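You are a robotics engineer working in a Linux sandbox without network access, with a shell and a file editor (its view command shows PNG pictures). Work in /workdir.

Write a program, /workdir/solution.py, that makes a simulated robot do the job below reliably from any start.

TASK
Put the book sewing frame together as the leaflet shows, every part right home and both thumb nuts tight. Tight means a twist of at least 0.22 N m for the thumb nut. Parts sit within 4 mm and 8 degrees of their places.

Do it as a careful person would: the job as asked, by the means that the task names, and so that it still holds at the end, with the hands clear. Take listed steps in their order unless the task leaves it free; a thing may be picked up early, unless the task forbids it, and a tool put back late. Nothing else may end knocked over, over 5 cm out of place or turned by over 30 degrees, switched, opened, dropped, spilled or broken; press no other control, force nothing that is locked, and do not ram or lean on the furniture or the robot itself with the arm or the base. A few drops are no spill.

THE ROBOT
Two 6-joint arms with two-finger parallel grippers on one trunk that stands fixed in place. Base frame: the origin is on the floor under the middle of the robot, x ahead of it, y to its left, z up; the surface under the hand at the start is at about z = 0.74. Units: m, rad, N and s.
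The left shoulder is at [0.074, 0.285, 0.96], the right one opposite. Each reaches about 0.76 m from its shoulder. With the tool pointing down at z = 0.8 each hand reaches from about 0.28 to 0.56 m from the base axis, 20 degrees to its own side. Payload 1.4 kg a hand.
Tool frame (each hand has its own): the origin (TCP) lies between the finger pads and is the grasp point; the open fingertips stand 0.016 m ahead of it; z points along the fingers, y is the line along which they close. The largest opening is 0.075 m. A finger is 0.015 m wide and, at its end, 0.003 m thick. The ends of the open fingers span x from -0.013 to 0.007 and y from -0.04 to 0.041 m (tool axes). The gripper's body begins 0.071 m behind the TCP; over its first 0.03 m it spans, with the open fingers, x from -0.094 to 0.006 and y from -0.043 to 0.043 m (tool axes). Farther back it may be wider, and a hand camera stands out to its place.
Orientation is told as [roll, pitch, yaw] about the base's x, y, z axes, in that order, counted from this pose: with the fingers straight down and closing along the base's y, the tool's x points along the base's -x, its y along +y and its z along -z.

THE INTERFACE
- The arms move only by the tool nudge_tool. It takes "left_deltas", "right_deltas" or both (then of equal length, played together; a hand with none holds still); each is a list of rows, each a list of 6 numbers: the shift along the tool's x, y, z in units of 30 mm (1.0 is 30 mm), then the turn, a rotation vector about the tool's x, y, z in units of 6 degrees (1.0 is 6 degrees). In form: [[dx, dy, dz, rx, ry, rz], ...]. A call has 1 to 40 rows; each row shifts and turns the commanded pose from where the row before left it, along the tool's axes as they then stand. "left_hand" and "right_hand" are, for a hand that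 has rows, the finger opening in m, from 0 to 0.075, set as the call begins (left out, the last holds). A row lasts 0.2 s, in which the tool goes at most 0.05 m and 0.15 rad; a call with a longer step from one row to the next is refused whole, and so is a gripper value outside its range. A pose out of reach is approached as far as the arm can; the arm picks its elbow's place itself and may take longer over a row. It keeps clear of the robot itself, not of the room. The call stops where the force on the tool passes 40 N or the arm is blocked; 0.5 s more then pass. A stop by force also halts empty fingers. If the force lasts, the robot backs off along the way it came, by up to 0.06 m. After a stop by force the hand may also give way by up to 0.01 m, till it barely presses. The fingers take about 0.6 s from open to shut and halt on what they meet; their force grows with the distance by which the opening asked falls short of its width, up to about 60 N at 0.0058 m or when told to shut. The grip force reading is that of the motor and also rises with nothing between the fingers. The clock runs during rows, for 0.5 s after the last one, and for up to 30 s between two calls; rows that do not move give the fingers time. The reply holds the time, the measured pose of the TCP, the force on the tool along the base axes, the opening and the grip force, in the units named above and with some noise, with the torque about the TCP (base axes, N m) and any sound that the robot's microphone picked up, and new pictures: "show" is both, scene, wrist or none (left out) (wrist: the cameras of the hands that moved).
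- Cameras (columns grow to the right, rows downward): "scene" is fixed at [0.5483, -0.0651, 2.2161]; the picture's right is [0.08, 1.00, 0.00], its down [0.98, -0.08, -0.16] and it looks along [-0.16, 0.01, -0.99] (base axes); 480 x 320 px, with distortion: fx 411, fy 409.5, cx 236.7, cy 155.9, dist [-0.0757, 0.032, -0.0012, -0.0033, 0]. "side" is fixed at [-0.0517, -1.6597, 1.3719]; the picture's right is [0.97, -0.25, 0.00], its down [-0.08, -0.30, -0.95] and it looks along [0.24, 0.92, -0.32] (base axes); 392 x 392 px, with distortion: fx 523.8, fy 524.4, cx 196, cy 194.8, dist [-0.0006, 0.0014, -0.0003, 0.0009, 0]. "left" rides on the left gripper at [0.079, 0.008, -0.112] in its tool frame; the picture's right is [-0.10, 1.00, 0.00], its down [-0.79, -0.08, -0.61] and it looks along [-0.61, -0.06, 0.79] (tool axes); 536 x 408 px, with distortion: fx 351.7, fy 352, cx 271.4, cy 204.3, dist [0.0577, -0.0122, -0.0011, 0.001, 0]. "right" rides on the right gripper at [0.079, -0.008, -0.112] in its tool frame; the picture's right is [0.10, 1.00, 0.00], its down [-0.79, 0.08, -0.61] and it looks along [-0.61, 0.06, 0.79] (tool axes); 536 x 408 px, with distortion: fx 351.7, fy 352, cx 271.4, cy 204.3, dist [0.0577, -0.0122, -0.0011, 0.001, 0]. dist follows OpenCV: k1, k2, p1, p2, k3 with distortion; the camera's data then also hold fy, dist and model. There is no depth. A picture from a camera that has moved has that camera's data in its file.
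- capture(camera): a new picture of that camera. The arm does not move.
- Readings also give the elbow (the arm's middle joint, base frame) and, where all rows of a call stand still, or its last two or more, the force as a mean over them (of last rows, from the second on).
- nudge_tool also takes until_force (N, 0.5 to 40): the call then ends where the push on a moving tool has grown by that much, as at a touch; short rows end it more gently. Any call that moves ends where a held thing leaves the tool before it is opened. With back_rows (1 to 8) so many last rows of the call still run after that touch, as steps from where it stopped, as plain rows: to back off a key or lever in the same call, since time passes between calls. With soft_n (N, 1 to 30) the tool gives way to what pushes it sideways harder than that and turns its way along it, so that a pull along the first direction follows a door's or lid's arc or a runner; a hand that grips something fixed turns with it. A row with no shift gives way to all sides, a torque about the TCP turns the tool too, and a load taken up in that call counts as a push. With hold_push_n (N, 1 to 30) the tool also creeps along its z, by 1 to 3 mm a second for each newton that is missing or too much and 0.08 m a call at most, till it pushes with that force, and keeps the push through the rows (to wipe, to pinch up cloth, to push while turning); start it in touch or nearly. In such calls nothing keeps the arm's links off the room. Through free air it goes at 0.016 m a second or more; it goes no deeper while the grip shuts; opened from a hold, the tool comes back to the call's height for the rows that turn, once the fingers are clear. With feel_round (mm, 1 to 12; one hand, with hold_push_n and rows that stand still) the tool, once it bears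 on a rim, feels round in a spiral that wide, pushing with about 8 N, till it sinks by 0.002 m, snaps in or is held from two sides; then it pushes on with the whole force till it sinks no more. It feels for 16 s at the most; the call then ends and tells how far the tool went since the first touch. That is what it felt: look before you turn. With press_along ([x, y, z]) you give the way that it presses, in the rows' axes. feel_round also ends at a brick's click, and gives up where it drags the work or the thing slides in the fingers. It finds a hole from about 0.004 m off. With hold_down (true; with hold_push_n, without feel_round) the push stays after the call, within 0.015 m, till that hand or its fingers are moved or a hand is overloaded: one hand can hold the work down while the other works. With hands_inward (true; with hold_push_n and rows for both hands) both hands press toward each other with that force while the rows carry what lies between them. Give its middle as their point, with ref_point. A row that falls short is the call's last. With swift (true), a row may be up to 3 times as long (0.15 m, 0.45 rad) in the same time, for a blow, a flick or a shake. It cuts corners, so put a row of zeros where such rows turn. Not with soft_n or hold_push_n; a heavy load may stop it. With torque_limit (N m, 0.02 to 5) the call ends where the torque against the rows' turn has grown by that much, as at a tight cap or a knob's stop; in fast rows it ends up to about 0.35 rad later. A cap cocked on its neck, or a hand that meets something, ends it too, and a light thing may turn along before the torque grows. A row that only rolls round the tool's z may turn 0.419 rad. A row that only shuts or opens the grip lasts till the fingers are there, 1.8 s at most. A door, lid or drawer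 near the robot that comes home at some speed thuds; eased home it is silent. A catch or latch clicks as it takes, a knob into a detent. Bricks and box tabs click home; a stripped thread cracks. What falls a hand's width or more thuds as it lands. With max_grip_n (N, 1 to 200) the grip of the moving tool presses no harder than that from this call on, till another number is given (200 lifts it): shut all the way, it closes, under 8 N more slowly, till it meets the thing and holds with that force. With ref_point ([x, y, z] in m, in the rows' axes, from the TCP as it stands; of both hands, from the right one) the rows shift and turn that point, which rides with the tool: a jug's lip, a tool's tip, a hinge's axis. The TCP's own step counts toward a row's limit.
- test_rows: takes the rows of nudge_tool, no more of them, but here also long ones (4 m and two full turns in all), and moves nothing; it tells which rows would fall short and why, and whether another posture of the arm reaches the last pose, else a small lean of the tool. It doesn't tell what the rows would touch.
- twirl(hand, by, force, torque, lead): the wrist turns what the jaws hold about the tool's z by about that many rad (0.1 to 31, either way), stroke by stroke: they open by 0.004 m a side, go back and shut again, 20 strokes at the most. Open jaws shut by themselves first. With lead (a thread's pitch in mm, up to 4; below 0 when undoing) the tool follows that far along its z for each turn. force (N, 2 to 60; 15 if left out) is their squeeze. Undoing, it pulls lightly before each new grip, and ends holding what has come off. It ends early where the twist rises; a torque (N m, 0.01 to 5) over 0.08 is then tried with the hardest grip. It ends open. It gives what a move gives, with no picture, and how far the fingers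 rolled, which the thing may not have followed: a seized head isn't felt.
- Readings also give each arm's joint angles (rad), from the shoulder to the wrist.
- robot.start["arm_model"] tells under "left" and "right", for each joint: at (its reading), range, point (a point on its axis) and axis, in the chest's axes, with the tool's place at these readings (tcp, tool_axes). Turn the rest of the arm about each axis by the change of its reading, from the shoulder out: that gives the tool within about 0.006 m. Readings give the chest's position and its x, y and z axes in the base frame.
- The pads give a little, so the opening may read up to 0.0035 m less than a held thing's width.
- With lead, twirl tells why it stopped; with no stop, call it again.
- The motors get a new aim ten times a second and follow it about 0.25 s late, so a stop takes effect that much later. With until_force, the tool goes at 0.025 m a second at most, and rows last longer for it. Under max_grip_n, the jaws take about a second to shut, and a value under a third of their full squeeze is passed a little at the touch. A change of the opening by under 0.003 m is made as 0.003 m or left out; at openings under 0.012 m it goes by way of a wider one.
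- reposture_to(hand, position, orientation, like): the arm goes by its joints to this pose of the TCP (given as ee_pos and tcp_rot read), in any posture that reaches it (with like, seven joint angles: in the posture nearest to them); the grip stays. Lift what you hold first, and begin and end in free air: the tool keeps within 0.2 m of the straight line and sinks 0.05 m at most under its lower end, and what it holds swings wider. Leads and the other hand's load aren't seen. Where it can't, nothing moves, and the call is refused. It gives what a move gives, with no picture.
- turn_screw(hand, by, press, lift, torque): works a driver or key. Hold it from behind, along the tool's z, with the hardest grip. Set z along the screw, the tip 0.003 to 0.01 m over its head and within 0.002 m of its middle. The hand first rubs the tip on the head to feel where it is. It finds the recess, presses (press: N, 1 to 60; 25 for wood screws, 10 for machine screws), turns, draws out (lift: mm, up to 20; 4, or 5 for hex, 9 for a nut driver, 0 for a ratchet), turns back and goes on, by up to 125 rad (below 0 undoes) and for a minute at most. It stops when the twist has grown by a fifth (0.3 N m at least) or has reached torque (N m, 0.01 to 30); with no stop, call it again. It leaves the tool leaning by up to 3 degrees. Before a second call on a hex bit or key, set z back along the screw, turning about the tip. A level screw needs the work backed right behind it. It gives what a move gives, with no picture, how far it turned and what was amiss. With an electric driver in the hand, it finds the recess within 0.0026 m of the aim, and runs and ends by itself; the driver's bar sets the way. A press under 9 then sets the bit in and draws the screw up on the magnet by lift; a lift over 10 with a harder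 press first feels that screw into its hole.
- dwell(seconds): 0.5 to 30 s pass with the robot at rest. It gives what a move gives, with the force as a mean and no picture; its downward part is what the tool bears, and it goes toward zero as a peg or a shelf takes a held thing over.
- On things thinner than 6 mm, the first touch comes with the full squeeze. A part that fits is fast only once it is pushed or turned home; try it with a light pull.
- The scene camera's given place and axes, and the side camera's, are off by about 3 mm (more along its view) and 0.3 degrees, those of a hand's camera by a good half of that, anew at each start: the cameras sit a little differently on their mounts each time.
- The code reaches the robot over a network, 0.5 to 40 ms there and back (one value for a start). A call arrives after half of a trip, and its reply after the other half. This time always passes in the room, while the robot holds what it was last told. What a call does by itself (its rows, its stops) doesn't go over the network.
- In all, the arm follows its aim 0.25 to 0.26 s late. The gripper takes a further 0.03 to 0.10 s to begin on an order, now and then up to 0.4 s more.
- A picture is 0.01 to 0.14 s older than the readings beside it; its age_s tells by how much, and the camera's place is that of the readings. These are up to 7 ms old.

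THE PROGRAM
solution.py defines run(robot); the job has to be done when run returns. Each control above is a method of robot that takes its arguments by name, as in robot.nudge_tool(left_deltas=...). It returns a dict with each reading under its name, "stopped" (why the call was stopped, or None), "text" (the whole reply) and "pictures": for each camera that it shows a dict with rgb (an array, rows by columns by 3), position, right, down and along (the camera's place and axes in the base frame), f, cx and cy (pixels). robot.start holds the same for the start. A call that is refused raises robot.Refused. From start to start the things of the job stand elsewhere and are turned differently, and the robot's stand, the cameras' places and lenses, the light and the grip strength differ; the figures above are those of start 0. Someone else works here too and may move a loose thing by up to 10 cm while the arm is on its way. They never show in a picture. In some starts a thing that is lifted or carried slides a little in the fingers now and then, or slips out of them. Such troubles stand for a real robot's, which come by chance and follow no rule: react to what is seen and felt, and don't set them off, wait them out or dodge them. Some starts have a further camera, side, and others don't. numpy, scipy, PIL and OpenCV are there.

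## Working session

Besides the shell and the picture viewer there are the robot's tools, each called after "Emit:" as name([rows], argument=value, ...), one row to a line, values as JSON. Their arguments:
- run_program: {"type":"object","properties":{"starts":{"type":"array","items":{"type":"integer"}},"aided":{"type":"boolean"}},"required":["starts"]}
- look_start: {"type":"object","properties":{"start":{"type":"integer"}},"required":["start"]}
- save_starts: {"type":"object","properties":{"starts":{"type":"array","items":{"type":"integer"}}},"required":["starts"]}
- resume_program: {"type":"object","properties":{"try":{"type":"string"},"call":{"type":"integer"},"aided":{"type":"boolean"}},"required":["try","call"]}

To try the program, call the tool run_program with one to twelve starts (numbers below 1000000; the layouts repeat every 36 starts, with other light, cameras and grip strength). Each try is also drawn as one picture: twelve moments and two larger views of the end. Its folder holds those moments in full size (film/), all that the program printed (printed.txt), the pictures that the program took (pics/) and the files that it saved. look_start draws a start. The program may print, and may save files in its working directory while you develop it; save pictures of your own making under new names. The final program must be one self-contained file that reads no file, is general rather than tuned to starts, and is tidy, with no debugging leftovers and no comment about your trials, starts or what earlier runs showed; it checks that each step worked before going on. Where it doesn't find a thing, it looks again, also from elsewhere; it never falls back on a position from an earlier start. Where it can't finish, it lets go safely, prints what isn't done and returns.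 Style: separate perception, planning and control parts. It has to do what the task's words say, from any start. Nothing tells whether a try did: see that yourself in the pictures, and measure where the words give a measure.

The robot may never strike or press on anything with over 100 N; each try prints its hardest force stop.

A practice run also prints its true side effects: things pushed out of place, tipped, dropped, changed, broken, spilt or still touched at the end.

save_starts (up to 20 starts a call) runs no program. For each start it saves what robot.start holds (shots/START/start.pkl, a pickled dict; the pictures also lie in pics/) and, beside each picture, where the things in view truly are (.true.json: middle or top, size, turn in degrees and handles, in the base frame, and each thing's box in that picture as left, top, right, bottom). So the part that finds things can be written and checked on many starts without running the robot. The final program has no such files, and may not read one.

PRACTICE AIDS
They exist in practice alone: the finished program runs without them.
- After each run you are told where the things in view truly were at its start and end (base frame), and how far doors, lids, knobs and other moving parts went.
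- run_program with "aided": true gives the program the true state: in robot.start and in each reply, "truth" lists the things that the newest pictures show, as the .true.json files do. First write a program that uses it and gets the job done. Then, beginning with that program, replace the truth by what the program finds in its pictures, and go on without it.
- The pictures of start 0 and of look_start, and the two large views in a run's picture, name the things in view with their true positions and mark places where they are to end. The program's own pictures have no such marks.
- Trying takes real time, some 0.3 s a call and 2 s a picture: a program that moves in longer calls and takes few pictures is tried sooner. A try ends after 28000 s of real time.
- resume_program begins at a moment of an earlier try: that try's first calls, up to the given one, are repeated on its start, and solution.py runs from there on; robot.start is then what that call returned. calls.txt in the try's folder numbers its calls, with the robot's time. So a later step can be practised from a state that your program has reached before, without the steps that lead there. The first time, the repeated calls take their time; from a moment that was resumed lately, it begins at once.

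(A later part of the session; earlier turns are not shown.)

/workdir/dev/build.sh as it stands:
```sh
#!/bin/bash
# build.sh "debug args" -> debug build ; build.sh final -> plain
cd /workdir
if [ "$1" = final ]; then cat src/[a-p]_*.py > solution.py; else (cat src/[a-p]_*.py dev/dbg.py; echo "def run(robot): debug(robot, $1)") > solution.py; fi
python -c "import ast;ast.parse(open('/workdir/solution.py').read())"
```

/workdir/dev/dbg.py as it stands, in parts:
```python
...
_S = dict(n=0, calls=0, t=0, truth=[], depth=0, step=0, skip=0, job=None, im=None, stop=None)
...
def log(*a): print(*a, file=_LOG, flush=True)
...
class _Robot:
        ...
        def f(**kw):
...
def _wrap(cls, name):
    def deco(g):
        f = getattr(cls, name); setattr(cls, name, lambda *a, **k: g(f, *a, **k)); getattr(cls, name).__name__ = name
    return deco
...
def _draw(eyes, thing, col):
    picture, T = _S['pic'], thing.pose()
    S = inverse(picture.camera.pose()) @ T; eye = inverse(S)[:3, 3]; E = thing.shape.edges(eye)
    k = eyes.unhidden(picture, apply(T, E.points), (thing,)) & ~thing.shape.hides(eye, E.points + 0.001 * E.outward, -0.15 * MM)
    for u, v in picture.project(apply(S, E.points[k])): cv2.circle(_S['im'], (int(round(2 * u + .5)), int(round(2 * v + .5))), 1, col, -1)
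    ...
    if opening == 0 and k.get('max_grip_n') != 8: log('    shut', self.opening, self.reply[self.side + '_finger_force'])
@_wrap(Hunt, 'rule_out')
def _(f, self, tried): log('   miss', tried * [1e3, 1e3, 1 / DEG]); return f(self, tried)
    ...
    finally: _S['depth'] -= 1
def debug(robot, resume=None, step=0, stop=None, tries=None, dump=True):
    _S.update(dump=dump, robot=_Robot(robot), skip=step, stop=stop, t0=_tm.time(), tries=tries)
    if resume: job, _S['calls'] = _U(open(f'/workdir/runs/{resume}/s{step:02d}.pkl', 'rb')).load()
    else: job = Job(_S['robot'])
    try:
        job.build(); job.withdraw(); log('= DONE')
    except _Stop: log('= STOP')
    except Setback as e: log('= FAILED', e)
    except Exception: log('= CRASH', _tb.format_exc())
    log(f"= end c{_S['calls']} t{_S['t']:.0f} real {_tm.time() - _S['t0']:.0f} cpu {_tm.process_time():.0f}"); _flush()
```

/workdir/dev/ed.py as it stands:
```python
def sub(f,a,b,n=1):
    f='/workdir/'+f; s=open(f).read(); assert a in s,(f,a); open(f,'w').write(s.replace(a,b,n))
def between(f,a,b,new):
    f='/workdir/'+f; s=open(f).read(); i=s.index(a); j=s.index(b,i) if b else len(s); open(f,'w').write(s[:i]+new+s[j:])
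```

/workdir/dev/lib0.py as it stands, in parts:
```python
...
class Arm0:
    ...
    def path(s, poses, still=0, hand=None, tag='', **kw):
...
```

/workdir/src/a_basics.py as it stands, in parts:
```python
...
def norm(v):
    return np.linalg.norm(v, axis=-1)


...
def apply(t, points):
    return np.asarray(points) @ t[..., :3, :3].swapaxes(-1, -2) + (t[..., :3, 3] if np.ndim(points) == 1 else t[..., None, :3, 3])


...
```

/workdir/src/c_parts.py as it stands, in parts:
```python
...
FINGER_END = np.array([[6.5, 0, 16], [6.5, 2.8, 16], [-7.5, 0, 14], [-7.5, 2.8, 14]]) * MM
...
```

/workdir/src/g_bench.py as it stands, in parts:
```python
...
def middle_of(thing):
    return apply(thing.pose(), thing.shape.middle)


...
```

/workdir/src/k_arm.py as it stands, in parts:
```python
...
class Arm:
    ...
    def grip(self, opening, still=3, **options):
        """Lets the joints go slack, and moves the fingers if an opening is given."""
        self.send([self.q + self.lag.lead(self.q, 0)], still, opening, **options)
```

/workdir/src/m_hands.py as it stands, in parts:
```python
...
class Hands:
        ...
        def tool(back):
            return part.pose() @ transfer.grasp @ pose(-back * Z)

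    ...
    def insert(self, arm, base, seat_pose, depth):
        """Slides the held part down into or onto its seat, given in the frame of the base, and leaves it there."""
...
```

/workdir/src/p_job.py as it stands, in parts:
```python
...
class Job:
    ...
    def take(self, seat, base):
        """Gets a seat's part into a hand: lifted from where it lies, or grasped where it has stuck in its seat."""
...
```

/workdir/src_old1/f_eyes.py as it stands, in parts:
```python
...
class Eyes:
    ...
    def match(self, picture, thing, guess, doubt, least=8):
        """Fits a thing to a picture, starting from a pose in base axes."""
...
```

View /workdir/v/a.png

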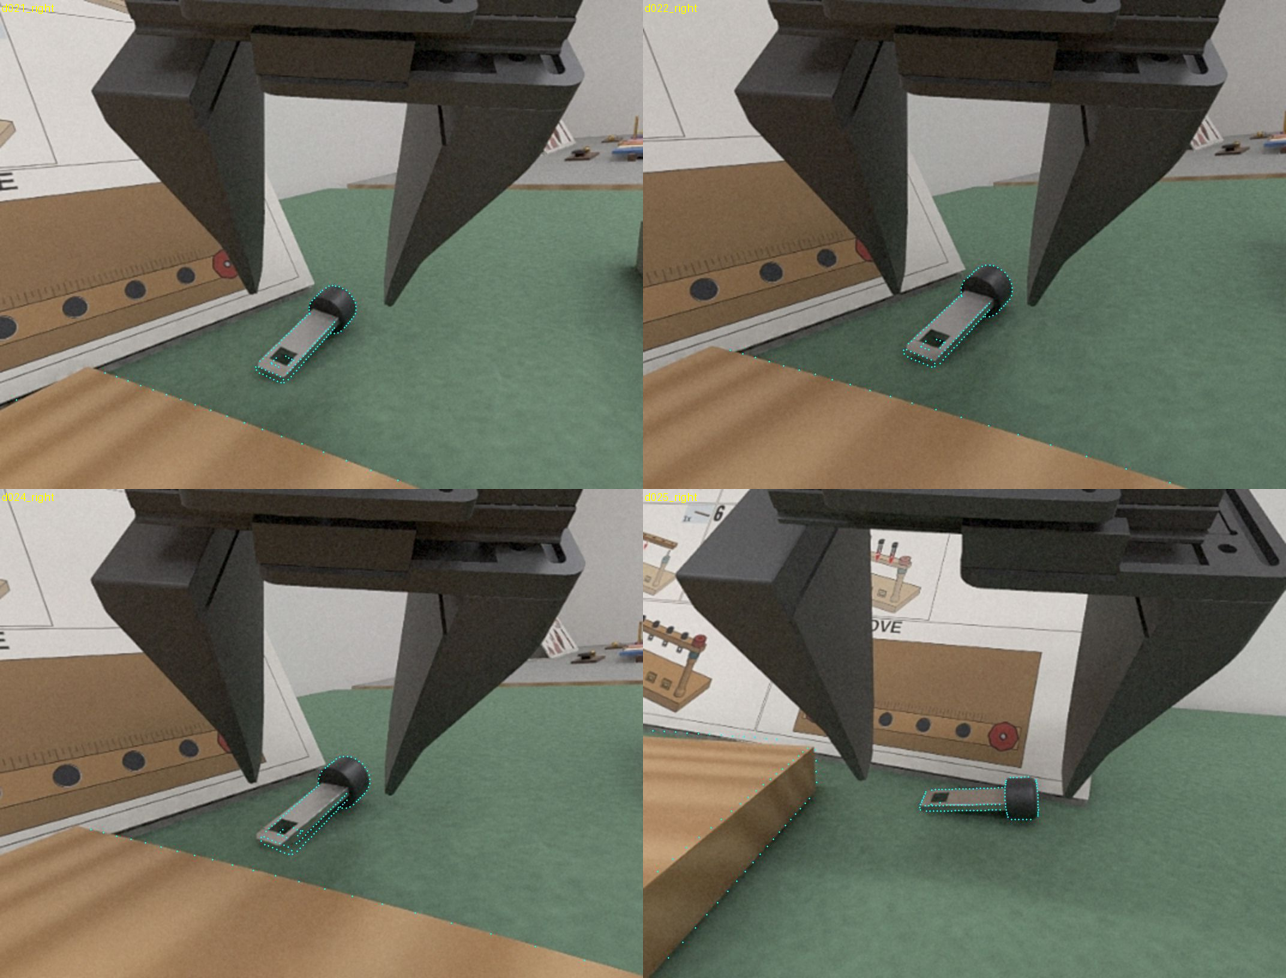

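```bash
cd /workdir && cat src/k_arm.py; sed -n 62,92p runs/035_start92/calls.txt | cut -c1-170
```

```text
# ======================================================================================================
# Control
# ======================================================================================================

ROW_UNITS = np.array([0.03] * 3 + [6 * DEG] * 3)
STIFFNESS = np.array([80.0, 80, 80, 10, 10, 10])
SCATTER = np.array([2.0, 3.0, 4.5, 3.2, 2.3, 2.6]) * 1e-3


def read_tool(reply, side):
    turn = Rotation.from_euler("xyz", reply[side + "_tcp_rot"]).as_matrix()
    return pose(reply[side + "_ee_pos"], turn @ FINGERS_DOWN)


class Lag:
    """Learns how far each joint trails its aim: a bias, and friction against the way it goes."""

    DOUBT = np.array([[1, 3, 3, 3, 2, 1], [1.5, 4, 4, 3, 2, 2]]).T * 1e-3

    def __init__(self):
        self.parts = np.array([np.zeros(6), [6, 6.5, 15, 11, 11.7, 11.5]]).T * 1e-3
        self.covariance = self.DOUBT[:, :, None] ** 2 * np.eye(2)

    def lead(self, q, change):
        """How far past its goal each joint has to be aimed to make this change. Friction grows with the load."""
        upper, fore, wrist = np.cumsum(q[1:4])
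        hand = math.sin(wrist) * (1 + math.cos(q[4])) / 2
        loads = np.abs([0, 2.3 * (hand + 4 * math.sin(fore - 0.25) + 6.5 * math.sin(upper)), 0, 10 * hand, 0, 0])
        return self.parts[:, 0] + (self.parts[:, 1] + loads * 1e-3) * np.clip(change / 0.0005, -1, 1)

    def forget(self, distance):
        self.covariance += min(1.0, distance / 0.25) * ((0.7 * self.DOUBT[:, :, None]) ** 2 * np.eye(2) - self.covariance)

    def learn(self, change, miss):
        for k in np.flatnonzero(abs(change) > 0.0005):
            row = np.array([1, np.sign(change[k])])
            cross = self.covariance[k] @ row
            gain = cross / (row @ cross + SCATTER[k] ** 2)
            self.parts[k] += gain * np.clip(miss[k], -0.012, 0.012)
            self.covariance[k] -= np.outer(gain, cross)


class Arm:
    """Drives one arm by its joints, aiming past each goal by the lag that the joint's friction takes up."""

    SLOP = spread(0.7, 0.2)

    def __init__(self, robot, world, side):
        self.robot, self.world, self.side = robot, world, side
        base = np.add(robot.start["chest position"], robot.start["arm_model"][side]["point"][0])
        self.kinematics = Kinematics([base[0], base[1], robot.start["chest position"][2]])
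        self.linkage = Linkage(world, self.kinematics)
        self.hand = world.put(Node(world, side), self.linkage, np.eye(4), self.SLOP)
        self.held, self.hold = None, None
        self.bound_for, self.shunned = None, []
        self.lag = Lag()
        self.command = read_tool(robot.start, side)
        self.aim = self.linkage.q = self.kinematics.joints(self.command)
        self.in_step = False
        self._read(robot.start)

    @property
    def q(self):
        return self.linkage.q

    def tool(self):
        return self.hand.pose()

    def spans(self, grip):
        """Whether the fingers stand as far apart as they would in a grip."""
        if grip.stretch is None:
            return 1.2 * MM < self.opening < grip.opening - 5 * MM
        return abs(self.opening + 1.3 * MM - grip.width) < 2.5 * MM

    def balls(self):
        return np.vstack([*placed_balls(self.tool(), hand_balls(self.opening)), arm_balls(self.kinematics, self.q)])

    def joints(self, tool):
        """The joint readings that put the hand at a pose near its present one."""
        tool = tool @ inverse(self.hand.local)
        q = self.linkage.joints(tool, self.linkage.leaning)
        if np.isnan(q).any():
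            raise Setback(f"the {self.side} arm does not reach")
        return self._past_play(q)

    def _past_play(self, q):
        leaning = np.clip(self.linkage.leaning + (q - self.q) / 0.0005, -1, 1)
        return np.clip(q + Linkage.PLAY * (leaning - self.linkage.leaning), LOWEST_JOINTS - 0.03, HIGHEST_JOINTS + 0.02)

    def _read(self, reply):
        q = self.kinematics.joints(read_tool(reply, self.side))
        moved = np.nan_to_num(q - self.q)
        self.linkage.leaning = np.clip(self.linkage.leaning + moved / np.maximum(Linkage.PLAY, 0.002), -1, 1)
        self.linkage.q = self.q + moved
        self.world.fade(self.hand, 0.96 * math.exp(-norm(moved) / 0.8), self.SLOP)
        self.opening = reply[self.side + "_width"]
        self.reply = reply

    def synchronise(self):
        """Gives the robot the commanded pose outright, since rows only tell it changes."""
        angles = Rotation.from_matrix(self.command[:3, :3] @ FINGERS_DOWN).as_euler("xyz")
        try:
            self._read(self.robot.reposture_to(hand=self.side, position=self.command[:3, 3].tolist(),
                                               orientation=angles.tolist()))
            self.in_step = True
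        except self.robot.Refused:
            pass

    def lose_step(self):
        self.aim, self.command, self.in_step = self.q, self.kinematics.tool(self.q), False

    def send(self, aims, still=0, opening=None, **options):
        """Plays joint aims, a row for each. Returns False where the robot ended the call early."""
        rows = []
        for aim in aims:
            aim = np.clip(aim, LOWEST_JOINTS - [0, 0, 0.1, 0.05, 0.08, 0.06], HIGHEST_JOINTS + 0.04)
            twist = twist_between(self.command, self.kinematics.tool(aim))
            count = math.ceil(max(norm(twist[:3]) / 0.045, norm(twist[3:]) / 0.14, 1e-6))
            for k in range(count):
                tool = self.kinematics.tool(self.aim + (aim - self.aim) * (k + 1) / count)
                rows.append((twist_between(self.command, tool) / ROW_UNITS).tolist())
                self.command = tool
            self.aim = aim
        rows += [[0.0] * 6] * still
        if opening is not None:
            options[self.side + "_hand"] = float(opening)
        for k in range(0, len(rows), 40):
            try:
                self._read(self.robot.nudge_tool(**{self.side + "_deltas": rows[k:k + 40]}, **options))
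            except self.robot.Refused as refusal:
                self.reply = {**self.reply, "stopped": str(refusal)}
            if self.reply["stopped"] or "out of reach" in self.reply["text"]:
                self.lose_step()
                return False
        return True

    def offset_for(self, point, force, torque=(0, 0, 0)):
        """How far the aim has to be shifted for the hand to exert a force and a torque at a point."""
        wrench = np.concatenate([force, torque + np.cross(point - self.tool()[:3, 3], force)])
        return self.kinematics.jacobian(self.q).T @ wrench / STIFFNESS

    def twist(self):
        """The clockwise torque of the hand: the mean of what the robot reckons and what the roll's lag tells."""
        by_lag = STIFFNESS[5] * (self.aim - self.q - self.lag.lead(self.q, 1))[5] / -self.tool()[2, 2]
        return (by_lag + self.reply[self.side + "_torque"][2]) / 2

    def follow(self, path, still=1, extra=0.0, learn=True, **options):
        """Moves through joint angles, a row for each."""
        changes = np.diff([self.q, *path], axis=0)
        aims = [q + self.lag.lead(q, change) + extra for q, change in zip(path, changes)]
        before = self.q
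        if not self.send(aims, still, **options):
            raise Setback(f"the {self.side} arm stopped: {self.reply['stopped'] or 'out of reach'}")
        self.lag.forget(way_length(before, self.q) + 0.003)
        if learn:
            self.lag.learn(changes[-1], path[-1] - self.q)

    def line(self, tool, step=0.008, **options):
        start = self.tool()
        twist = twist_between(start, tool)
        count = max(1, math.ceil(max(norm(twist[:3]) / step, norm(twist[3:]) / 0.1)))
        self.follow([self.joints(start @ from_twist(twist * (k + 1) / count)) for k in range(count)], **options)

    def effects(self, point):
        """How a point that rides with the hand shifts and turns with each joint."""
        return adjoint(pose(self.tool()[:3, 3] - point)) @ self.linkage.jacobian()

    def settle(self, tool, point, weights, tries=3):
        """Steps toward a pose, by as few joints as will do, till the weighted miss at a point of the hand is under 1."""
        subsets = np.array(list(itertools.product((0, 1), repeat=6)))
        for _ in range(tries):
            now = self.tool()
            miss = weights @ np.concatenate([apply(tool, point) - apply(now, point), rot_vector(tool @ inverse(now))])
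            if norm(miss) < 1:
                return True
            effects = (weights @ self.effects(apply(now, point))) * subsets[:, None]
            changes = np.linalg.pinv(effects) @ miss * subsets
            left = norm((effects @ changes[..., None])[..., 0] - miss) ** 2 + 0.5 * ((effects * SCATTER) ** 2).sum((1, 2))
            self.follow([self._past_play(self.q + changes[1 + left[1:].argmin()])])
        return False

    def dip(self, point, depth):
        """Lowers a point by the shoulder alone, so that friction keeps the other joints just where they are."""
        change = -np.eye(6)[1] * depth / self.effects(point)[2, 1]
        self.follow([self.q + change * share for share in ((0.35, 0.7, 1) if depth > 0 else (1,))], learn=False)

    def grip(self, opening, still=3, **options):
        """Lets the joints go slack, and moves the fingers if an opening is given."""
        self.send([self.q + self.lag.lead(self.q, 0)], still, opening, **options)


62 169.3 s nudge_tool
63 170.0 s reposture_to
64 170.0 s capture
65 171.6 s nudge_tool
66 171.6 s capture
67 173.3 s nudge_tool
68 174.2 s nudge_tool
69 175.4 s nudge_tool
70 176.3 s nudge_tool
71 177.6 s nudge_tool
72 178.9 s nudge_tool
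73 180.2 s nudge_tool
74 180.9 s nudge_tool
75 182.2 s nudge_tool
76 183.8 s nudge_tool
77 186.4 s nudge_tool
78 187.1 s reposture_to
79 187.1 s capture
80 188.9 s nudge_tool
81 188.9 s capture
82 190.7 s nudge_tool
83 191.6 s nudge_tool
84 192.6 s nudge_tool
85 193.9 s nudge_tool
86 195.3 s nudge_tool
87 196.6 s nudge_tool
88 197.3 s nudge_tool
89 199.0 s nudge_tool
90 200.5 s nudge_tool
91 205.7 s nudge_tool
92 206.8 s nudge_tool
```

```bash
cd /workdir && python - <<'E'
import sys; sys.path.insert(0,'dev')
from ed import sub
sub('dev/dbg.py',"@_wrap(Hunt, 'rule_out')","""@_wrap(Hands, 'squeeze')
def _(f, self, arm, grip, *a):
    if grip.stretch is None:
        T = arm.tool(); tips = np.vstack([FINGER_END + Y * arm.opening / 2, (FINGER_END + Y * arm.opening / 2) * [1, -1, 1]])
        log('    tips', (apply(T, tips)[[0, 2, 4, 6], 2] - .74) * 1e3, 'at', T[:3, 3] * 1e3, 'axes z', T[2, :3] * 100, 'lag', (arm.aim - arm.q) * 1e3, 'q', arm.q * 100)
        if _S.get('peek'):
            self.bench.eyes.take(arm.side)
            for th in self.world.things:
                if norm(middle_of(th) - T[:3, 3]) < 0.06: _draw(self.bench.eyes, th, (0, 255, 255))
    return f(self, arm, grip, *a)
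@_wrap(Hunt, 'rule_out')""")
sub('dev/dbg.py',"tries=None, dump=True):\n    _S.update(","tries=None, dump=True, **more):\n    _S.update(more); _S.update(")
E
dev/build.sh "resume='035_start92', step=2, stop=3, tries=3, peek=1"
```

```text
(no output)
```

Emit:
resume_program(try="035_start92", call=59, aided=true)

```text
start 92: the program ran to its end; ended at 331 s after 111 calls; force stops 0; side effects: none; picture: runs/037_start92/film.png
truly, at the start (base frame, m): frame bed middle [0.602, 0.004, 0.753], turned -83.0 degrees; tape anchor middle [0.465, 0.326, 0.773], turned -86.0 degrees; tape hanger middle [0.671, 0.369, 0.747], turned -129.0 degrees; tape anchor middle [0.47, 0.267, 0.773], turned -86.0 degrees; tape hanger middle [0.426, 0.178, 0.747], turned 172.0 degrees; tape anchor middle [0.45, -0.337, 0.773], turned -78.0 degrees; tape hanger middle [0.337, -0.088, 0.747], turned 81.0 degrees; tape anchor middle [0.438, -0.279, 0.773], turned -78.0 degrees; tape hanger middle [0.672, -0.227, 0.747], turned 6.0 degrees; upright middle [0.535, 0.394, 0.84], turned -86.0 degrees; height collar middle [0.463, 0.388, 0.778], turned -86.0 degrees; upright middle [0.536, -0.383, 0.84], turned -78.0 degrees; height collar middle [0.464, -0.398, 0.778], turned -78.0 degrees; crossbar middle [0.423, -0.023, 0.748], turned 96.0 degrees; thumb nut middle [0.368, 0.334, 0.749], turned -59.0 degrees; thumb nut middle [0.362, -0.242, 0.749], turned 93.0 degrees
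truly, at the end (base frame, m): frame bed middle [0.602, 0.004, 0.753], turned -83.0 degrees; tape anchor middle [0.465, 0.326, 0.773], turned -86.0 degrees; tape hanger middle [0.424, 0.484, 0.747], turned -139.0 degrees; tape anchor middle [0.47, 0.267, 0.773], turned -86.0 degrees; tape hanger middle [0.373, 0.4, 0.747], turned 172.0 degrees; tape anchor middle [0.45, -0.337, 0.773], turned -78.0 degrees; tape hanger middle [0.365, 0.277, 0.747], turned 74.0 degrees; tape anchor middle [0.438, -0.279, 0.773], turned -78.0 degrees; tape hanger middle [0.34, -0.149, 0.747], turned 48.0 degrees; upright middle [0.535, 0.394, 0.84], turned -86.0 degrees; height collar middle [0.463, 0.388, 0.778], turned -86.0 degrees; upright middle [0.536, -0.383, 0.84], turned -78.0 degrees; height collar middle [0.464, -0.398, 0.778], turned -78.0 degrees; crossbar middle [0.51, -0.466, 0.748], turned 17.0 degrees; thumb nut middle [0.368, 0.334, 0.749], turned -59.0 degrees; thumb nut middle [0.362, -0.242, 0.749], turned 93.0 degrees
```

```bash
cd /workdir; grep -v ' bed True\| stand True' runs/037_start92/log.txt | sed -n 1,30p | cut -c1-230
```

```text
= step 2 lay_out c59 t0 real 0
= step 2 move_aside nut@132 c59 t0 real 3
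= step 2 move_aside hanger@81 c59 t0 real 3
  > pick c59 p0 hanger[ 672 -226  747] right w0.014 risk 2.7 askew 27 cost 5.6 endtilt 0.63
    p1r hanger True 0.88/91 [ 2.1 -0.1  0.1] [-0.1 -0.2  1.5] err [ 1.8  2.  -0.1] tilt 79/80 yaw 6/6.0
    p2r hanger True 0.88/91 [ 1.1  0.6 -0.7] [ 0.1 -0.1  0.4] err [2.5 2.3 0. ] tilt 79/80 yaw 6/6.0
    tips [ 7.5 17.8  0.2 10.5] at [ 665.7 -216.   760. ] axes z [-63.2  16.7 -75.7] lag [-1.6 23.9 -7.6  3.2 -0.8 -0.7] q [ 23.7 115.   98.8  44.8  59.3 114.7]
    shut 0.0122 52.0
    p4r* hanger False 0.37>0.37/70 [-7.   2.3 -0.5] [ 3.8 14.4  8.9] err [2.3 2.6 1.4] tilt 79/79 yaw 4/34.0
  > put_down c74 p4 right [ 326 -119  742]
    p5r crossbar True 0.98/105 [-0.2 -0.7  0.1] [ 0.  0. -0.] err [1.  2.1 0. ] tilt 0/0 yaw -84/96.0
    p5r* hanger False 0.25>0.25/59 [-9.7  0.4 -1.3] [ 1.1 19.  -2.7] err [-2.8  3.9  2.7] tilt 80/83 yaw 19/49.0
    p5r hanger True 0.88/85 [ 0.1  0.  -0.1] [ 0. -0. -1.] err [ 1.1  2.3 -0.2] tilt 79/80 yaw 82/81.0
    p5r nut True 0.96/78 [ 0.   0.1 -0. ] [-0.  -0.  -0.5] err [0.8 0.9 0. ] tilt 0/0 yaw 4/93.0
  > view c82 p5 [ 339 -146  747]
    p6r crossbar True 0.98/97 [ 0.7 -0.4  0.1] [ 0.  -0.1 -0.1] err [1.  2.2 0. ] tilt 0/0 yaw -84/96.0
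    p6r hanger True 0.90/87 [ 0.1 -0.1  0.1] [-0.  -0.1  0. ] err [ 1.2  2.3 -0.2] tilt 79/80 yaw 82/81.0
    p6r anchor True 0.74/18 [0.  0.1 0. ] [ 0.4  0.  -0.2] err [1.2 2.  0. ] tilt 1/0 yaw -79/-78.0
    p6r nut True 0.96/77 [-0.1 -0.   0.1] [ 0.   0.  -0.4] err [0.9 0.9 0. ] tilt 0/0 yaw 4/93.0
    p6r hanger True 0.94/84 [-0.9  0.2 -1. ] [ 0.   0.5 -0.2] err [ 1.3  1.3 -0. ] tilt 79/79 yaw 48/48.0
= step 2 move_aside hanger@27 c86 t194 real 34
  > pick c86 p6 hanger[338 -86 747] left w0.02 risk 0 askew 0 cost 1.7 endtilt 0.36
    p7l crossbar True 0.98/129 [ 0.3 -0.2  0.7] [-0.2 -0.   0.1] err [1.2 2.3 0. ] tilt 0/0 yaw -84/96.0
    p7l upright True 0.79/70 [ 0.  -0.   0.1] [ 0. -0. -0.] err [1.9 1.3 0.1] tilt 0/0 yaw -78/-78.0
    p7l hanger True 0.88/88 [-0.4  0.1 -0.1] [ 0.   0.1 -0.5] err [ 1.3  2.4 -0.2] tilt 79/80 yaw 82/81.0
    p7l hanger True 0.90/85 [ 0.1  0.1 -0.1] [-0. -0.  0.] err [ 1.5  1.5 -0. ] tilt 79/79 yaw 48/48.0
    p7l anchor True 0.90/17 [ 0.  -0.1  0.1] [-0.1  0.   0. ] err [2.  0.9 0. ] tilt 1/0 yaw -79/-78.0
    p7l anchor True 0.92/40 [ 0.1  0.1 -0. ] [ 0.3 -0.1  0. ] err [ 1.3  2.2 -0. ] tilt 1/0 yaw -79/-78.0
    p7l nut True 0.98/58 [ 0.1 -0.1  0.1] [-0.  0.  0.] err [1.1 1.  0. ] tilt 0/0 yaw 4/93.0
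    p8l crossbar True 0.97/106 [0.  0.1 0.3] [-0.1 -0.   0. ] err [1.2 2.3 0. ] tilt 0/0 yaw -84/96.0
```

```bash
cd /workdir && sed -n '/^Match/,$p' src/d_vision.py; sed -n '/^class World/,$p' src/e_world.py; sed -n '/def unhidden/,$p' src/f_eyes.py; grep -n -A8 'class Setback' src/a_basics.py; grep -n -A6 'class Missing\|class Awkward' src/*.py
```

```text
Match = namedtuple("Match", "twist information share count score")


def sample(image, pixels):
    flat = np.ascontiguousarray(pixels.reshape(-1, pixels.shape[-2], 2), np.float32)
    values = cv2.remap(image, flat, None, cv2.INTER_LINEAR, borderMode=cv2.BORDER_REPLICATE)
    return values.reshape(pixels.shape[:-1] + image.shape[2:])


class Picture:
    """One picture with its lens. Points are given in the camera's axes."""

    def __init__(self, camera, data):
        self.camera = camera
        self.rgb = np.asarray(data["rgb"], np.float32)
        self.size = np.array(self.rgb.shape[1::-1])
        self.focal = np.array([data["f"], data.get("fy", data["f"])], float)
        self.centre = np.array([data["cx"], data["cy"]], float)
        self.distortion = np.array(data.get("dist", np.zeros(5)), float)
        self.covered = np.zeros(self.rgb.shape[:2], np.uint8)
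        self.placed = False
        self._logs = {}

    def logs(self, blur):
        if blur not in self._logs:
            self._logs[blur] = np.log(cv2.GaussianBlur(self.rgb, (0, 0), blur) + 6)
        return self._logs[blur]

    def project(self, points):
        depth = np.maximum(points[..., 2], 1e-3)
        x, y = points[..., 0] / depth, points[..., 1] / depth
        k1, k2, p1, p2, k3 = self.distortion
        r = np.minimum(x * x + y * y, 1.6)
        gain = 1 + r * (k1 + r * (k2 + r * k3)) + 2 * np.clip(p1 * y + p2 * x, -0.05, 0.05)
        return np.stack([x * gain + p2 * r, y * gain + p1 * r], -1) * self.focal + self.centre

    def rays(self, pixels):
        lens = np.array([[self.focal[0], 0, self.centre[0]], [0, self.focal[1], self.centre[1]], [0, 0, 1]])
        flat = cv2.undistortPoints(np.array(pixels, float).reshape(-1, 1, 2), lens, self.distortion)[:, 0]
        return np.column_stack([flat, np.ones(len(flat))])

    def shows(self, points, border=3):
        """Which points fall inside the picture and are not behind the camera's own hand."""
        pixels = self.project(points)
        inside = (points[..., 2] > 0.03) & ((pixels > border) & (pixels < self.size - 1 - border)).all(-1)
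        column, row = np.round(pixels[inside]).astype(int).T
        inside[inside] = self.covered[row, column] == 0
        return inside


class EdgeFit:
    """Finds the pose near a guess at which a shape's edges lie on those of a picture."""

    EDGE_NOISE = 0.3
    INDEPENDENT_SAMPLES = 60
    SHARED_ERROR = 0.7

    def __init__(self, picture, visible_edges, guess, covariance):
        self.picture, self.visible_edges, self.guess = picture, visible_edges, guess
        self.covariance = covariance + np.diag([1e-10] * 3 + [1e-8] * 3)
        self.prior = np.linalg.inv(self.covariance)

    def promise(self):
        """A quick measure of how well the guess may turn out."""
        edges = self.visible_edges(self.guess)
        return self._starts(edges)[0][0] * len(edges.points) ** 0.5 if len(edges.points) else 0

    def best(self, least=14):
        edges = self.visible_edges(self.guess)
        if len(edges.points) < least:
            return None
        matches = [self._refine(twist, reach, least) for _, twist, reach in self._starts(edges)]
        return max(filter(None, matches), key=lambda match: match.score, default=None)

    def _drawn(self, edges, twist):
        """The pixels of the edges, their outward normals, and the pixels' change with the twist."""
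        placed = self.guess @ from_twist(twist)
        step, points = 1e-5, edges.points
        moves = [edges.tangents, edges.outward, X, Y, Z] + [np.cross(axis, points) for axis in (X, Y, Z)]
        pixels = self.picture.project(apply(placed, np.array([points] + [points + step * m for m in moves])))
        change = (pixels[1:] - pixels[0]) / step
        normals = unit(change[0][:, ::-1] * [1, -1])
        normals *= np.where((normals * change[1]).sum(1) < 0, -1, 1)[:, None]
        return pixels[0], normals, change[2:].transpose(1, 2, 0)

    def _contrast(self, kinds, pixels, normals, blur):
        """From -1 to 1, how much the picture looks like each edge at these pixels."""
        logs, reach = self.picture.logs(blur), normals * (0.7 + blur)
        fall = sample(logs, pixels - reach) - sample(logs, pixels + reach)
        plain = 0.7 * np.tanh((norm(fall) - 0.08 * (kinds == FAINT)) / 0.4)
        return np.where(kinds >= ANY, plain, np.tanh((fall * CONTRASTS[kinds]).sum(-1) / 0.25))

    def _starts(self, edges):
        """A few distinct twists that look promising, drawn from the prior, each with a score and a search range."""
        pixels, normals, change = self._drawn(edges, np.zeros(6))
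        root = np.linalg.cholesky(self.covariance)
        spread = math.sqrt(((change @ root) ** 2).sum((1, 2)).mean())
        if spread < 1.2:
            return [(self._contrast(edges.kinds, pixels[None], normals, 1).mean(), np.zeros(6), 3)]
        some = slice(None, None, len(pixels) // 160 + 1)
        pixels, normals, change, kinds = pixels[some], normals[some], change[some], edges.kinds[some]
        blur = 1 if spread < 5 else 2 if spread < 14 else 4
        draws = np.random.default_rng(0).normal(size=(int(min(4000, 150 * spread)), 6)) * 1.3
        draws[0] = 0
        twists = draws @ root.T
        moved = pixels + np.tensordot(twists, change, (1, 2))
        scores = self._contrast(kinds, moved, normals, blur).mean(1) - 0.002 * (draws ** 2).sum(1)
        starts, floor = [], scores.max() - 0.4 * abs(scores.max())
        while len(starts) < 5 and scores.max() >= floor:
            k = scores.argmax()
            starts.append((scores[k], twists[k], 2 + 2 * blur))
            scores[norm(moved - moved[k]).mean(1) < 1 + 1.5 * blur] = -np.inf
        return starts

    def _offsets(self, kinds, pixels, normals, reach):
        """How far outward the picture's edge lies from each sample, and how sure that is."""
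        steps = np.arange(-reach - 1.5, reach + 1.51, 0.5)
        line = pixels + steps[:, None, None] * normals
        along = normals[:, ::-1] * [1, -1]
        profile = sum(sample(self.picture.rgb, line + k * along) for k in (-1, 0, 1)) / 3
        profile -= 0.7 * profile.mean(-1, keepdims=True) * (kinds == WOOD)[:, None]
        slope = norm(gaussian_filter1d(profile, 1.4, axis=0, order=1, mode="nearest")) * 2
        peak = (slope >= np.roll(slope, 1, 0)) & (slope > np.roll(slope, -1, 0)) & (abs(steps) <= reach)[:, None]
        sure = np.clip(self._contrast(kinds, line, normals, 0.7) * 2 - 0.2, 0, 1) * np.clip(slope / 3 - 0.5, 0, 1)
        appeal = peak * sure * np.sqrt(slope) * np.exp(-(steps[:, None] / reach) ** 2)
        k, n = appeal[1:-1].argmax(0) + 1, np.arange(len(pixels))
        before, at, after = slope[k - 1, n], slope[k, n], slope[k + 1, n]
        fine = np.clip(0.25 * (before - after) / np.minimum(before - 2 * at + after, -1e-6), -0.5, 0.5)
        return steps[k] + fine, (sure * peak)[k, n]

    @staticmethod
    def _stretches(kinds, normals):
        """For each fairly straight stretch of edge, which samples belong to it. They share a part of their error."""
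        sectors = np.floor(np.arctan2(*normals.T) / (math.pi / 4) + 0.5) % 8
        numbers = np.cumsum(np.diff(8 * kinds + sectors, prepend=-1) != 0)
        return numbers == np.unique(numbers)[:, None]

    def _refine(self, twist, reach, least):
        for turn, reach in enumerate([reach, reach, max(3, reach // 2), 3, 2.5, 2.5]):
            if turn % 2 == 0:
                edges = self.visible_edges(self.guess @ from_twist(twist))
                if len(edges.points) < least:
                    return None
            pixels, normals, change = self._drawn(edges, twist)
            rows = (change * normals[:, :, None]).sum(1)
            offsets, sure = self._offsets(edges.kinds, pixels, normals, reach)
            trust = min(1.0, self.INDEPENDENT_SAMPLES / max(sure.sum(), 1)) / self.EDGE_NOISE ** 2
            blur = VAGUENESS[edges.kinds] * norm(rows[:, :3])
            vague, biases = np.hypot(1, blur), self._stretches(edges.kinds, normals) * self.SHARED_ERROR * blur
            for scale in (reach / 2, reach / 3, reach / 4):
                weights = trust * sure / (vague + (offsets / scale) ** 2 / vague) ** 2
                weighted = weights * (rows.T - (rows.T * weights) @ biases.T / (1 + biases ** 2 @ weights) @ biases)
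                information = weighted @ rows
                step = np.linalg.solve(information + self.prior, weighted @ offsets - self.prior @ twist)
                twist, offsets = twist + step, offsets - rows @ step
        due = np.where(edges.kinds == FAINT, 0.3, 1)
        hits = sure * np.exp(-(offsets / (0.85 * vague)) ** 4)
        score = hits.sum() - 0.3 * due.sum() - 0.3 * twist @ self.prior @ twist
        return Match(twist, information, hits @ due / due.sum(), len(sure), score)


class World:
    MODEL_DOUBT = spread(0.1, 0.05)

    def __init__(self):
        self.members, self.things = [], []
        self.covariance = np.zeros((0, 0))

    def allot(self, member, size):
        self.members.append(member)
        self.covariance = np.pad(self.covariance, (0, size))
        return slice(len(self.covariance) - size, len(self.covariance))

    def put(self, node, parent, local, covariance):
        """Gives a node a new pose and forgets what was known about it."""
        node.parent, node.local = parent, local
        self.covariance[node.slot, :] = self.covariance[:, node.slot] = 0
        self.covariance[node.slot, node.slot] = covariance
        if node.shape is not None and node not in self.things:
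            self.things.append(node)
        return node

    def loosen(self, node, covariance, about=np.eye(4)):
        """Adds doubt, given in the frame `about` of the node's own frame."""
        self.covariance[node.slot, node.slot] += adjoint(about) @ covariance @ adjoint(about).T

    def fade(self, node, keep, covariance):
        """Lets a node's pose drift back toward its parent's."""
        node.local = from_twist(keep * twist_between(np.eye(4), node.local))
        self.covariance[node.slot, :] *= keep
        self.covariance[:, node.slot] *= keep
        self.loosen(node, (1 - keep ** 2) * covariance)

    def relation(self, node, other):
        """How the node moves against another, in its own axes, with each number of the filter."""
        size = len(self.covariance)
        return adjoint(inverse(node.pose())) @ (node.motion(size) - (0 if other is None else other.motion(size)))

    def hand_over(self, node, parent):
        """Gives a node a new parent and leaves it where it is."""
        change = np.eye(len(self.covariance))
        change[node.slot] = self.relation(node, parent)
        self.covariance = change @ self.covariance @ change.T
        node.parent, node.local = parent, node.pose() if parent is None else inverse(parent.pose()) @ node.pose()

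    def relabel(self, node, turn):
        """Turns a node's frame by a symmetry of its shape."""
        change = np.eye(len(self.covariance))
        change[node.slot, node.slot] = adjoint(inverse(turn))
        self.covariance, node.local = change @ self.covariance @ change.T, node.local @ turn

    def doubt(self, node, other):
        relation = self.relation(node, other)
        return relation @ self.covariance @ relation.T + self.MODEL_DOUBT

    def absorb(self, node, camera, match):
        doubt, cross = self.doubt(node, camera), self.covariance @ self.relation(node, camera).T
        shrink = np.linalg.solve(np.eye(6) + match.information @ doubt, match.information)
        self._update(cross @ np.linalg.solve(doubt, match.twist), cross @ shrink @ cross.T)

    def constrain(self, node, other, rows, misses, noise):
        """Takes in that rows @ (the node's twist against the other) equals the misses."""
        rows = np.atleast_2d(rows) @ self.relation(node, other)
        cross = self.covariance @ rows.T
        gain = cross @ np.linalg.inv(rows @ cross + np.eye(len(rows)) * np.square(noise))
        self._update(gain @ np.atleast_1d(misses), gain @ cross.T)

    def _update(self, change, shrink):
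        self.covariance = self.covariance - (shrink + shrink.T) / 2
        for member in self.members:
            member.correct(change[member.slot])


    def unhidden(self, picture, points, ignore=()):
        """Which points, in base axes, the picture should show."""
        lens = picture.camera.pose()
        eye = lens[:3, 3]
        seen = picture.shows(apply(inverse(lens), points))
        if not seen.any():
            return seen
        lines, depth = unit(points - eye), norm(points - eye)
        for other in self.world.things:
            if other in ignore:
                continue
            placed = other.pose()
            middle = apply(placed, other.shape.middle) - eye
            if (norm(np.cross(lines[seen], middle)) < other.shape.radius).any():
                back = inverse(placed)
                seen &= ~other.shape.hides(apply(back, eye), apply(back, points - 0.004 * lines), 0.7 * MM)
        for name, arm in self.arms.items():
            if name != picture.camera.name:
                balls = arm.balls()
                along = np.clip(lines @ (balls[:, :3] - eye).T, 0, depth[:, None])
                apart = norm(eye + along[..., None] * lines[:, None] - balls[:, :3])
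                seen &= (apart > balls[:, 3] + 0.006).all(1)
        return seen

    def fit(self, picture, thing, doubt=None):
        """Sets up the fit of a thing to a picture, starting from where it is believed to be."""
        lens, shape, guess = picture.camera.pose(), thing.shape, thing.pose()
        doubt = self.world.doubt(thing, picture.camera) if doubt is None else doubt

        def visible_edges(seen_as):
            eye = inverse(seen_as)[:3, 3]
            edges = shape.edges(eye, guess[2, :3] * (thing.parent is None))
            edges = subset(edges, picture.shows(apply(seen_as, edges.points)))
            edges = subset(edges, ~shape.hides(eye, edges.points + 0.001 * edges.outward, -0.15 * MM))
            edges = subset(edges, self.unhidden(picture, apply(guess, edges.points), (thing,)))
            beyond = eye + 30 * (edges.points + 0.001 * edges.outward - eye)
            kinds = edges.kinds.copy()
            for other in self.world.things if shape.kind == WOOD else ():
                if other.shape.kind in (WOOD, WALNUT):
                    back = np.eye(4) if other is thing else inverse(other.pose()) @ guess
                    kinds[other.shape.hides(apply(back, eye), apply(back, beyond), 0) & (kinds == WOOD)] = FAINT
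            return edges._replace(kinds=kinds)

        return EdgeFit(picture, visible_edges, inverse(lens) @ guess, doubt)


27:class Setback(Exception):
28-    """A step did not work out."""
29-
30-
31-class Awkward(Setback):
32-    """A part has to be laid down and taken anew."""
33-
34-
35-class Missing(Setback):
src/a_basics.py:31:class Awkward(Setback):
src/a_basics.py-32-    """A part has to be laid down and taken anew."""
src/a_basics.py-33-
src/a_basics.py-34-
src/a_basics.py:35:class Missing(Setback):
src/a_basics.py-36-    """A thing does not show where it should be."""
src/a_basics.py-37-
src/a_basics.py-38-    def __init__(self, thing):
src/a_basics.py-39-        super().__init__(f"the {thing.name} is not where it was")
src/a_basics.py-40-        self.thing = thing
src/a_basics.py-41-
```

```bash
cd /workdir; for f in runs/0{28,29,30,31,32,33,34,35}*/log.txt; do awk -v f=$(basename $(dirname $f)) '/^= step/{s=$3" "$4" "$5} /> pick/{n++} /SETBACK/ && /left the tool|slipped/{print f, "pick",n, s, substr($0, index($0,"["))} END{print f, "picks", n}' $f; done | cut -c1-150 | awk '/picks/{p=p" "$1":"$3; next} {print} END{print p}'
```

```text
031_start22 pick 9 9 fit upright@132 ['fit', 'insert', 'go', 'travel', 'follow']
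032_start4 pick 2 2 move_aside hanger@-27 ['move_aside', 'put_down', 'go', 'travel', 'follow']
033_start2 pick 1 2 move_aside hanger@81 ['move_aside', 'put_down', 'go', 'travel', 'follow']
033_start2 pick 28 14 tighten nut@-132 ['tighten', 'screw', 'follow']
033_start9 pick 13 14 tighten nut@-132 ['tighten', 'screw', 'follow']
034_start47 pick 2 2 move_aside hanger@27 ['move_aside', 'put_down', 'go', 'travel', 'follow']
034_start50 pick 4 2 move_aside hanger@27 ['move_aside', 'put_down', 'go', 'travel', 'follow']
034_start50 pick 6 2 move_aside hanger@-81 ['move_aside', 'put_down', 'go', 'travel', 'follow']
034_start50 pick 10 2 move_aside hanger@81 ['move_aside', 'put_down', 'go', 'travel', 'follow']
035_start74 pick 2 2 move_aside hanger@81 ['move_aside', 'put_down', 'go', 'travel', 'follow']
035_start74 pick 6 2 move_aside hanger@-81 ['move_aside', 'put_down', 'go', 'travel', 'follow']
035_start74 pick 7 2 move_aside hanger@-81 ['move_aside', 'pick', 'line', 'follow']
035_start83 pick 15 14 tighten nut@-132 ['tighten', 'screw', 'follow']
035_start83 pick 18 18 fit hanger@27 ['fit', 'take', 'pick', 'line', 'follow']
035_start88 pick 11 12 fit crossbar@0 ['fit', 'insert', 'go', 'travel', 'follow']
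 028_start3:7 028_start6:13 029_start3:1 030_start3:9 031_start0:13 031_start22:16 031_start25:16 031_start6:24 032_start4:4 033_start1:20 033_start11: 033_start14:21 033_start16: 033_start2:34 033_start7:19 033_start8:25 033_start9:18 034_start38:4 034_start44:4 034_start45:3 034_start47:7 034_start50:15 034_start51:5 034_start52:1 034_start53:4 034_start56:5 034_start64:6 034_start66:2 034_start67:11 035_start100:21 035_start102:19 035_start103:19 035_start72:16 035_start74:20 035_start83:21 035_start86:21 035_start88:11 035_start89:20 035_start92:18 035_start93:17 035_start97:17
```

```bash
cd /workdir && cat > dev/t31.py <<'E'
# shares at the two views before a pick, by kind
import re,glob,sys,collections,numpy as np
D=collections.defaultdict(list)
for f in sorted(glob.glob(f'runs/{sys.argv[1]}/log.txt')):
    L=open(f).read().split('\n')
    for i,l in enumerate(L):
        m=re.match(r'  > pick c\d+ p(\d+) (\w+)',l)
        if not m: continue
        n,k=int(m[1]),m[2]
        for p in (n+1,n+2):
            c=[]
            for l2 in L[i+1:i+60]:
                if '>  ' in l2 or 'SETBACK' in l2 or 'shut' in l2: break
                m2=re.match(rf'    p{p}[lr] {k} (\w+) ([\d.]+)(>[\d.]+)?/(\d+)',l2)
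                if m2: c.append((int(m2[4]),float((m2[3] or '>'+m2[2])[1:])))
            if c: D[k,p-n].append(max(c)[1])
for k,v in sorted(D.items()): print(k,len(v),'median',np.median(v),np.sort(v)[:12])
E
python dev/t31.py '035*'
```

```text
('anchor', 1) 48 median 0.785 [0.62 0.65 0.65 0.69 0.72 0.73 0.74 0.74 0.75 0.75 0.75 0.76]
('anchor', 2) 48 median 0.825 [0.71 0.75 0.75 0.75 0.76 0.76 0.77 0.77 0.78 0.78 0.79 0.79]
('collar', 1) 26 median 0.97 [0.   0.02 0.89 0.92 0.94 0.95 0.95 0.95 0.96 0.96 0.96 0.96]
('collar', 2) 24 median 0.965 [0.82 0.84 0.9  0.91 0.93 0.93 0.93 0.94 0.95 0.95 0.95 0.96]
('crossbar', 1) 23 median 0.96 [0.59 0.69 0.74 0.81 0.85 0.88 0.91 0.94 0.94 0.95 0.96 0.96]
('crossbar', 2) 22 median 0.96 [0.62 0.72 0.86 0.9  0.9  0.91 0.94 0.95 0.96 0.96 0.96 0.96]
('hanger', 1) 76 median 0.88 [0.39 0.46 0.47 0.49 0.55 0.66 0.68 0.73 0.75 0.75 0.77 0.77]
('hanger', 2) 70 median 0.86 [0.6  0.71 0.73 0.73 0.75 0.75 0.75 0.75 0.78 0.78 0.78 0.78]
('nut', 1) 23 median 0.92 [0.08 0.77 0.84 0.85 0.87 0.87 0.88 0.91 0.91 0.91 0.91 0.92]
('nut', 2) 22 median 0.925 [0.79 0.85 0.88 0.88 0.88 0.9  0.9  0.91 0.91 0.91 0.92 0.93]
('upright', 1) 24 median 0.77 [0.66 0.71 0.72 0.74 0.74 0.74 0.75 0.75 0.75 0.76 0.76 0.76]
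('upright', 2) 24 median 0.83 [0.73 0.77 0.77 0.78 0.79 0.79 0.81 0.81 0.82 0.82 0.82 0.83]
```

```bash
cd /workdir && grep -n -A4 '^def turned_about\|^def rot_x\|^def from_twist\|^def spread\|^def apply\|^def pose\|^def rot' src/a_basics.py | cut -d- -f2- | cut -c1-150 | head -70; grep -n 'patch' src/b_shapes.py; grep -n 'floor(' src/*.py | cut -c1-60
```

```text
52:def rot_about(axis, angle):
    a, b = (axis + 1) % 3, (axis + 2) % 3
    out = np.zeros(np.shape(angle) + (3, 3))
    out[..., axis, axis] = 1
    out[..., a, a] = out[..., b, b] = np.cos(angle)
-
64:def rot(vector):
    return cv2.Rodrigues(np.array(vector, float))[0]


68:def rot_vector(matrix):
    skew = np.array([matrix[2, 1] - matrix[1, 2], matrix[0, 2] - matrix[2, 0], matrix[1, 0] - matrix[0, 1]]) / 2
    sine, cosine = math.sqrt(skew @ skew), (matrix[0, 0] + matrix[1, 1] + matrix[2, 2] - 1) / 2
    if cosine < -0.99:
        return Rotation.from_matrix(matrix[:3, :3]).as_rotvec()
-
76:def pose(place=(0, 0, 0), axes=np.eye(3)):
    out = np.zeros(max(np.shape(place)[:-1], np.shape(axes)[:-2], key=len) + (4, 4))
    out[..., :3, :3], out[..., :3, 3], out[..., 3, 3] = axes, place, 1
    return out

-
87:def apply(t, points):
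    return np.asarray(points) @ t[..., :3, :3].swapaxes(-1, -2) + (t[..., :3, 3] if np.ndim(points) == 1 else t[..., None, :3, 3])


91:def from_twist(twist):
    return pose(twist[:3], rot(twist[3:6]))


def twist_between(a, b):
-
109:def turned_about(point, axes):
    return pose(point - axes @ point, axes)


# ------------------------------------------------------------------------------------------------------
23:    """Boxes and upright cylinders, given in mm. The patch is the part of the surface that has the main colour."""
33:        self.patch = np.zeros((0, 3))
42:            self.patch = np.vstack([self.patch, point])
src/d_vision.py:138:        sectors = np.floor(np.arctan2(*n
src/g_bench.py:124:    def floor(self, point):
src/g_bench.py:289:                place = on_level(picture,
src/g_bench.py:303:        for rest, floor in itertools.prod
src/g_bench.py:313:                if floor in (self.level, 
src/m_hands.py:97:        if shallow and middle_of(part)[2] 
src/p_job.py:95:            self.hands.view(np.array([*place
```

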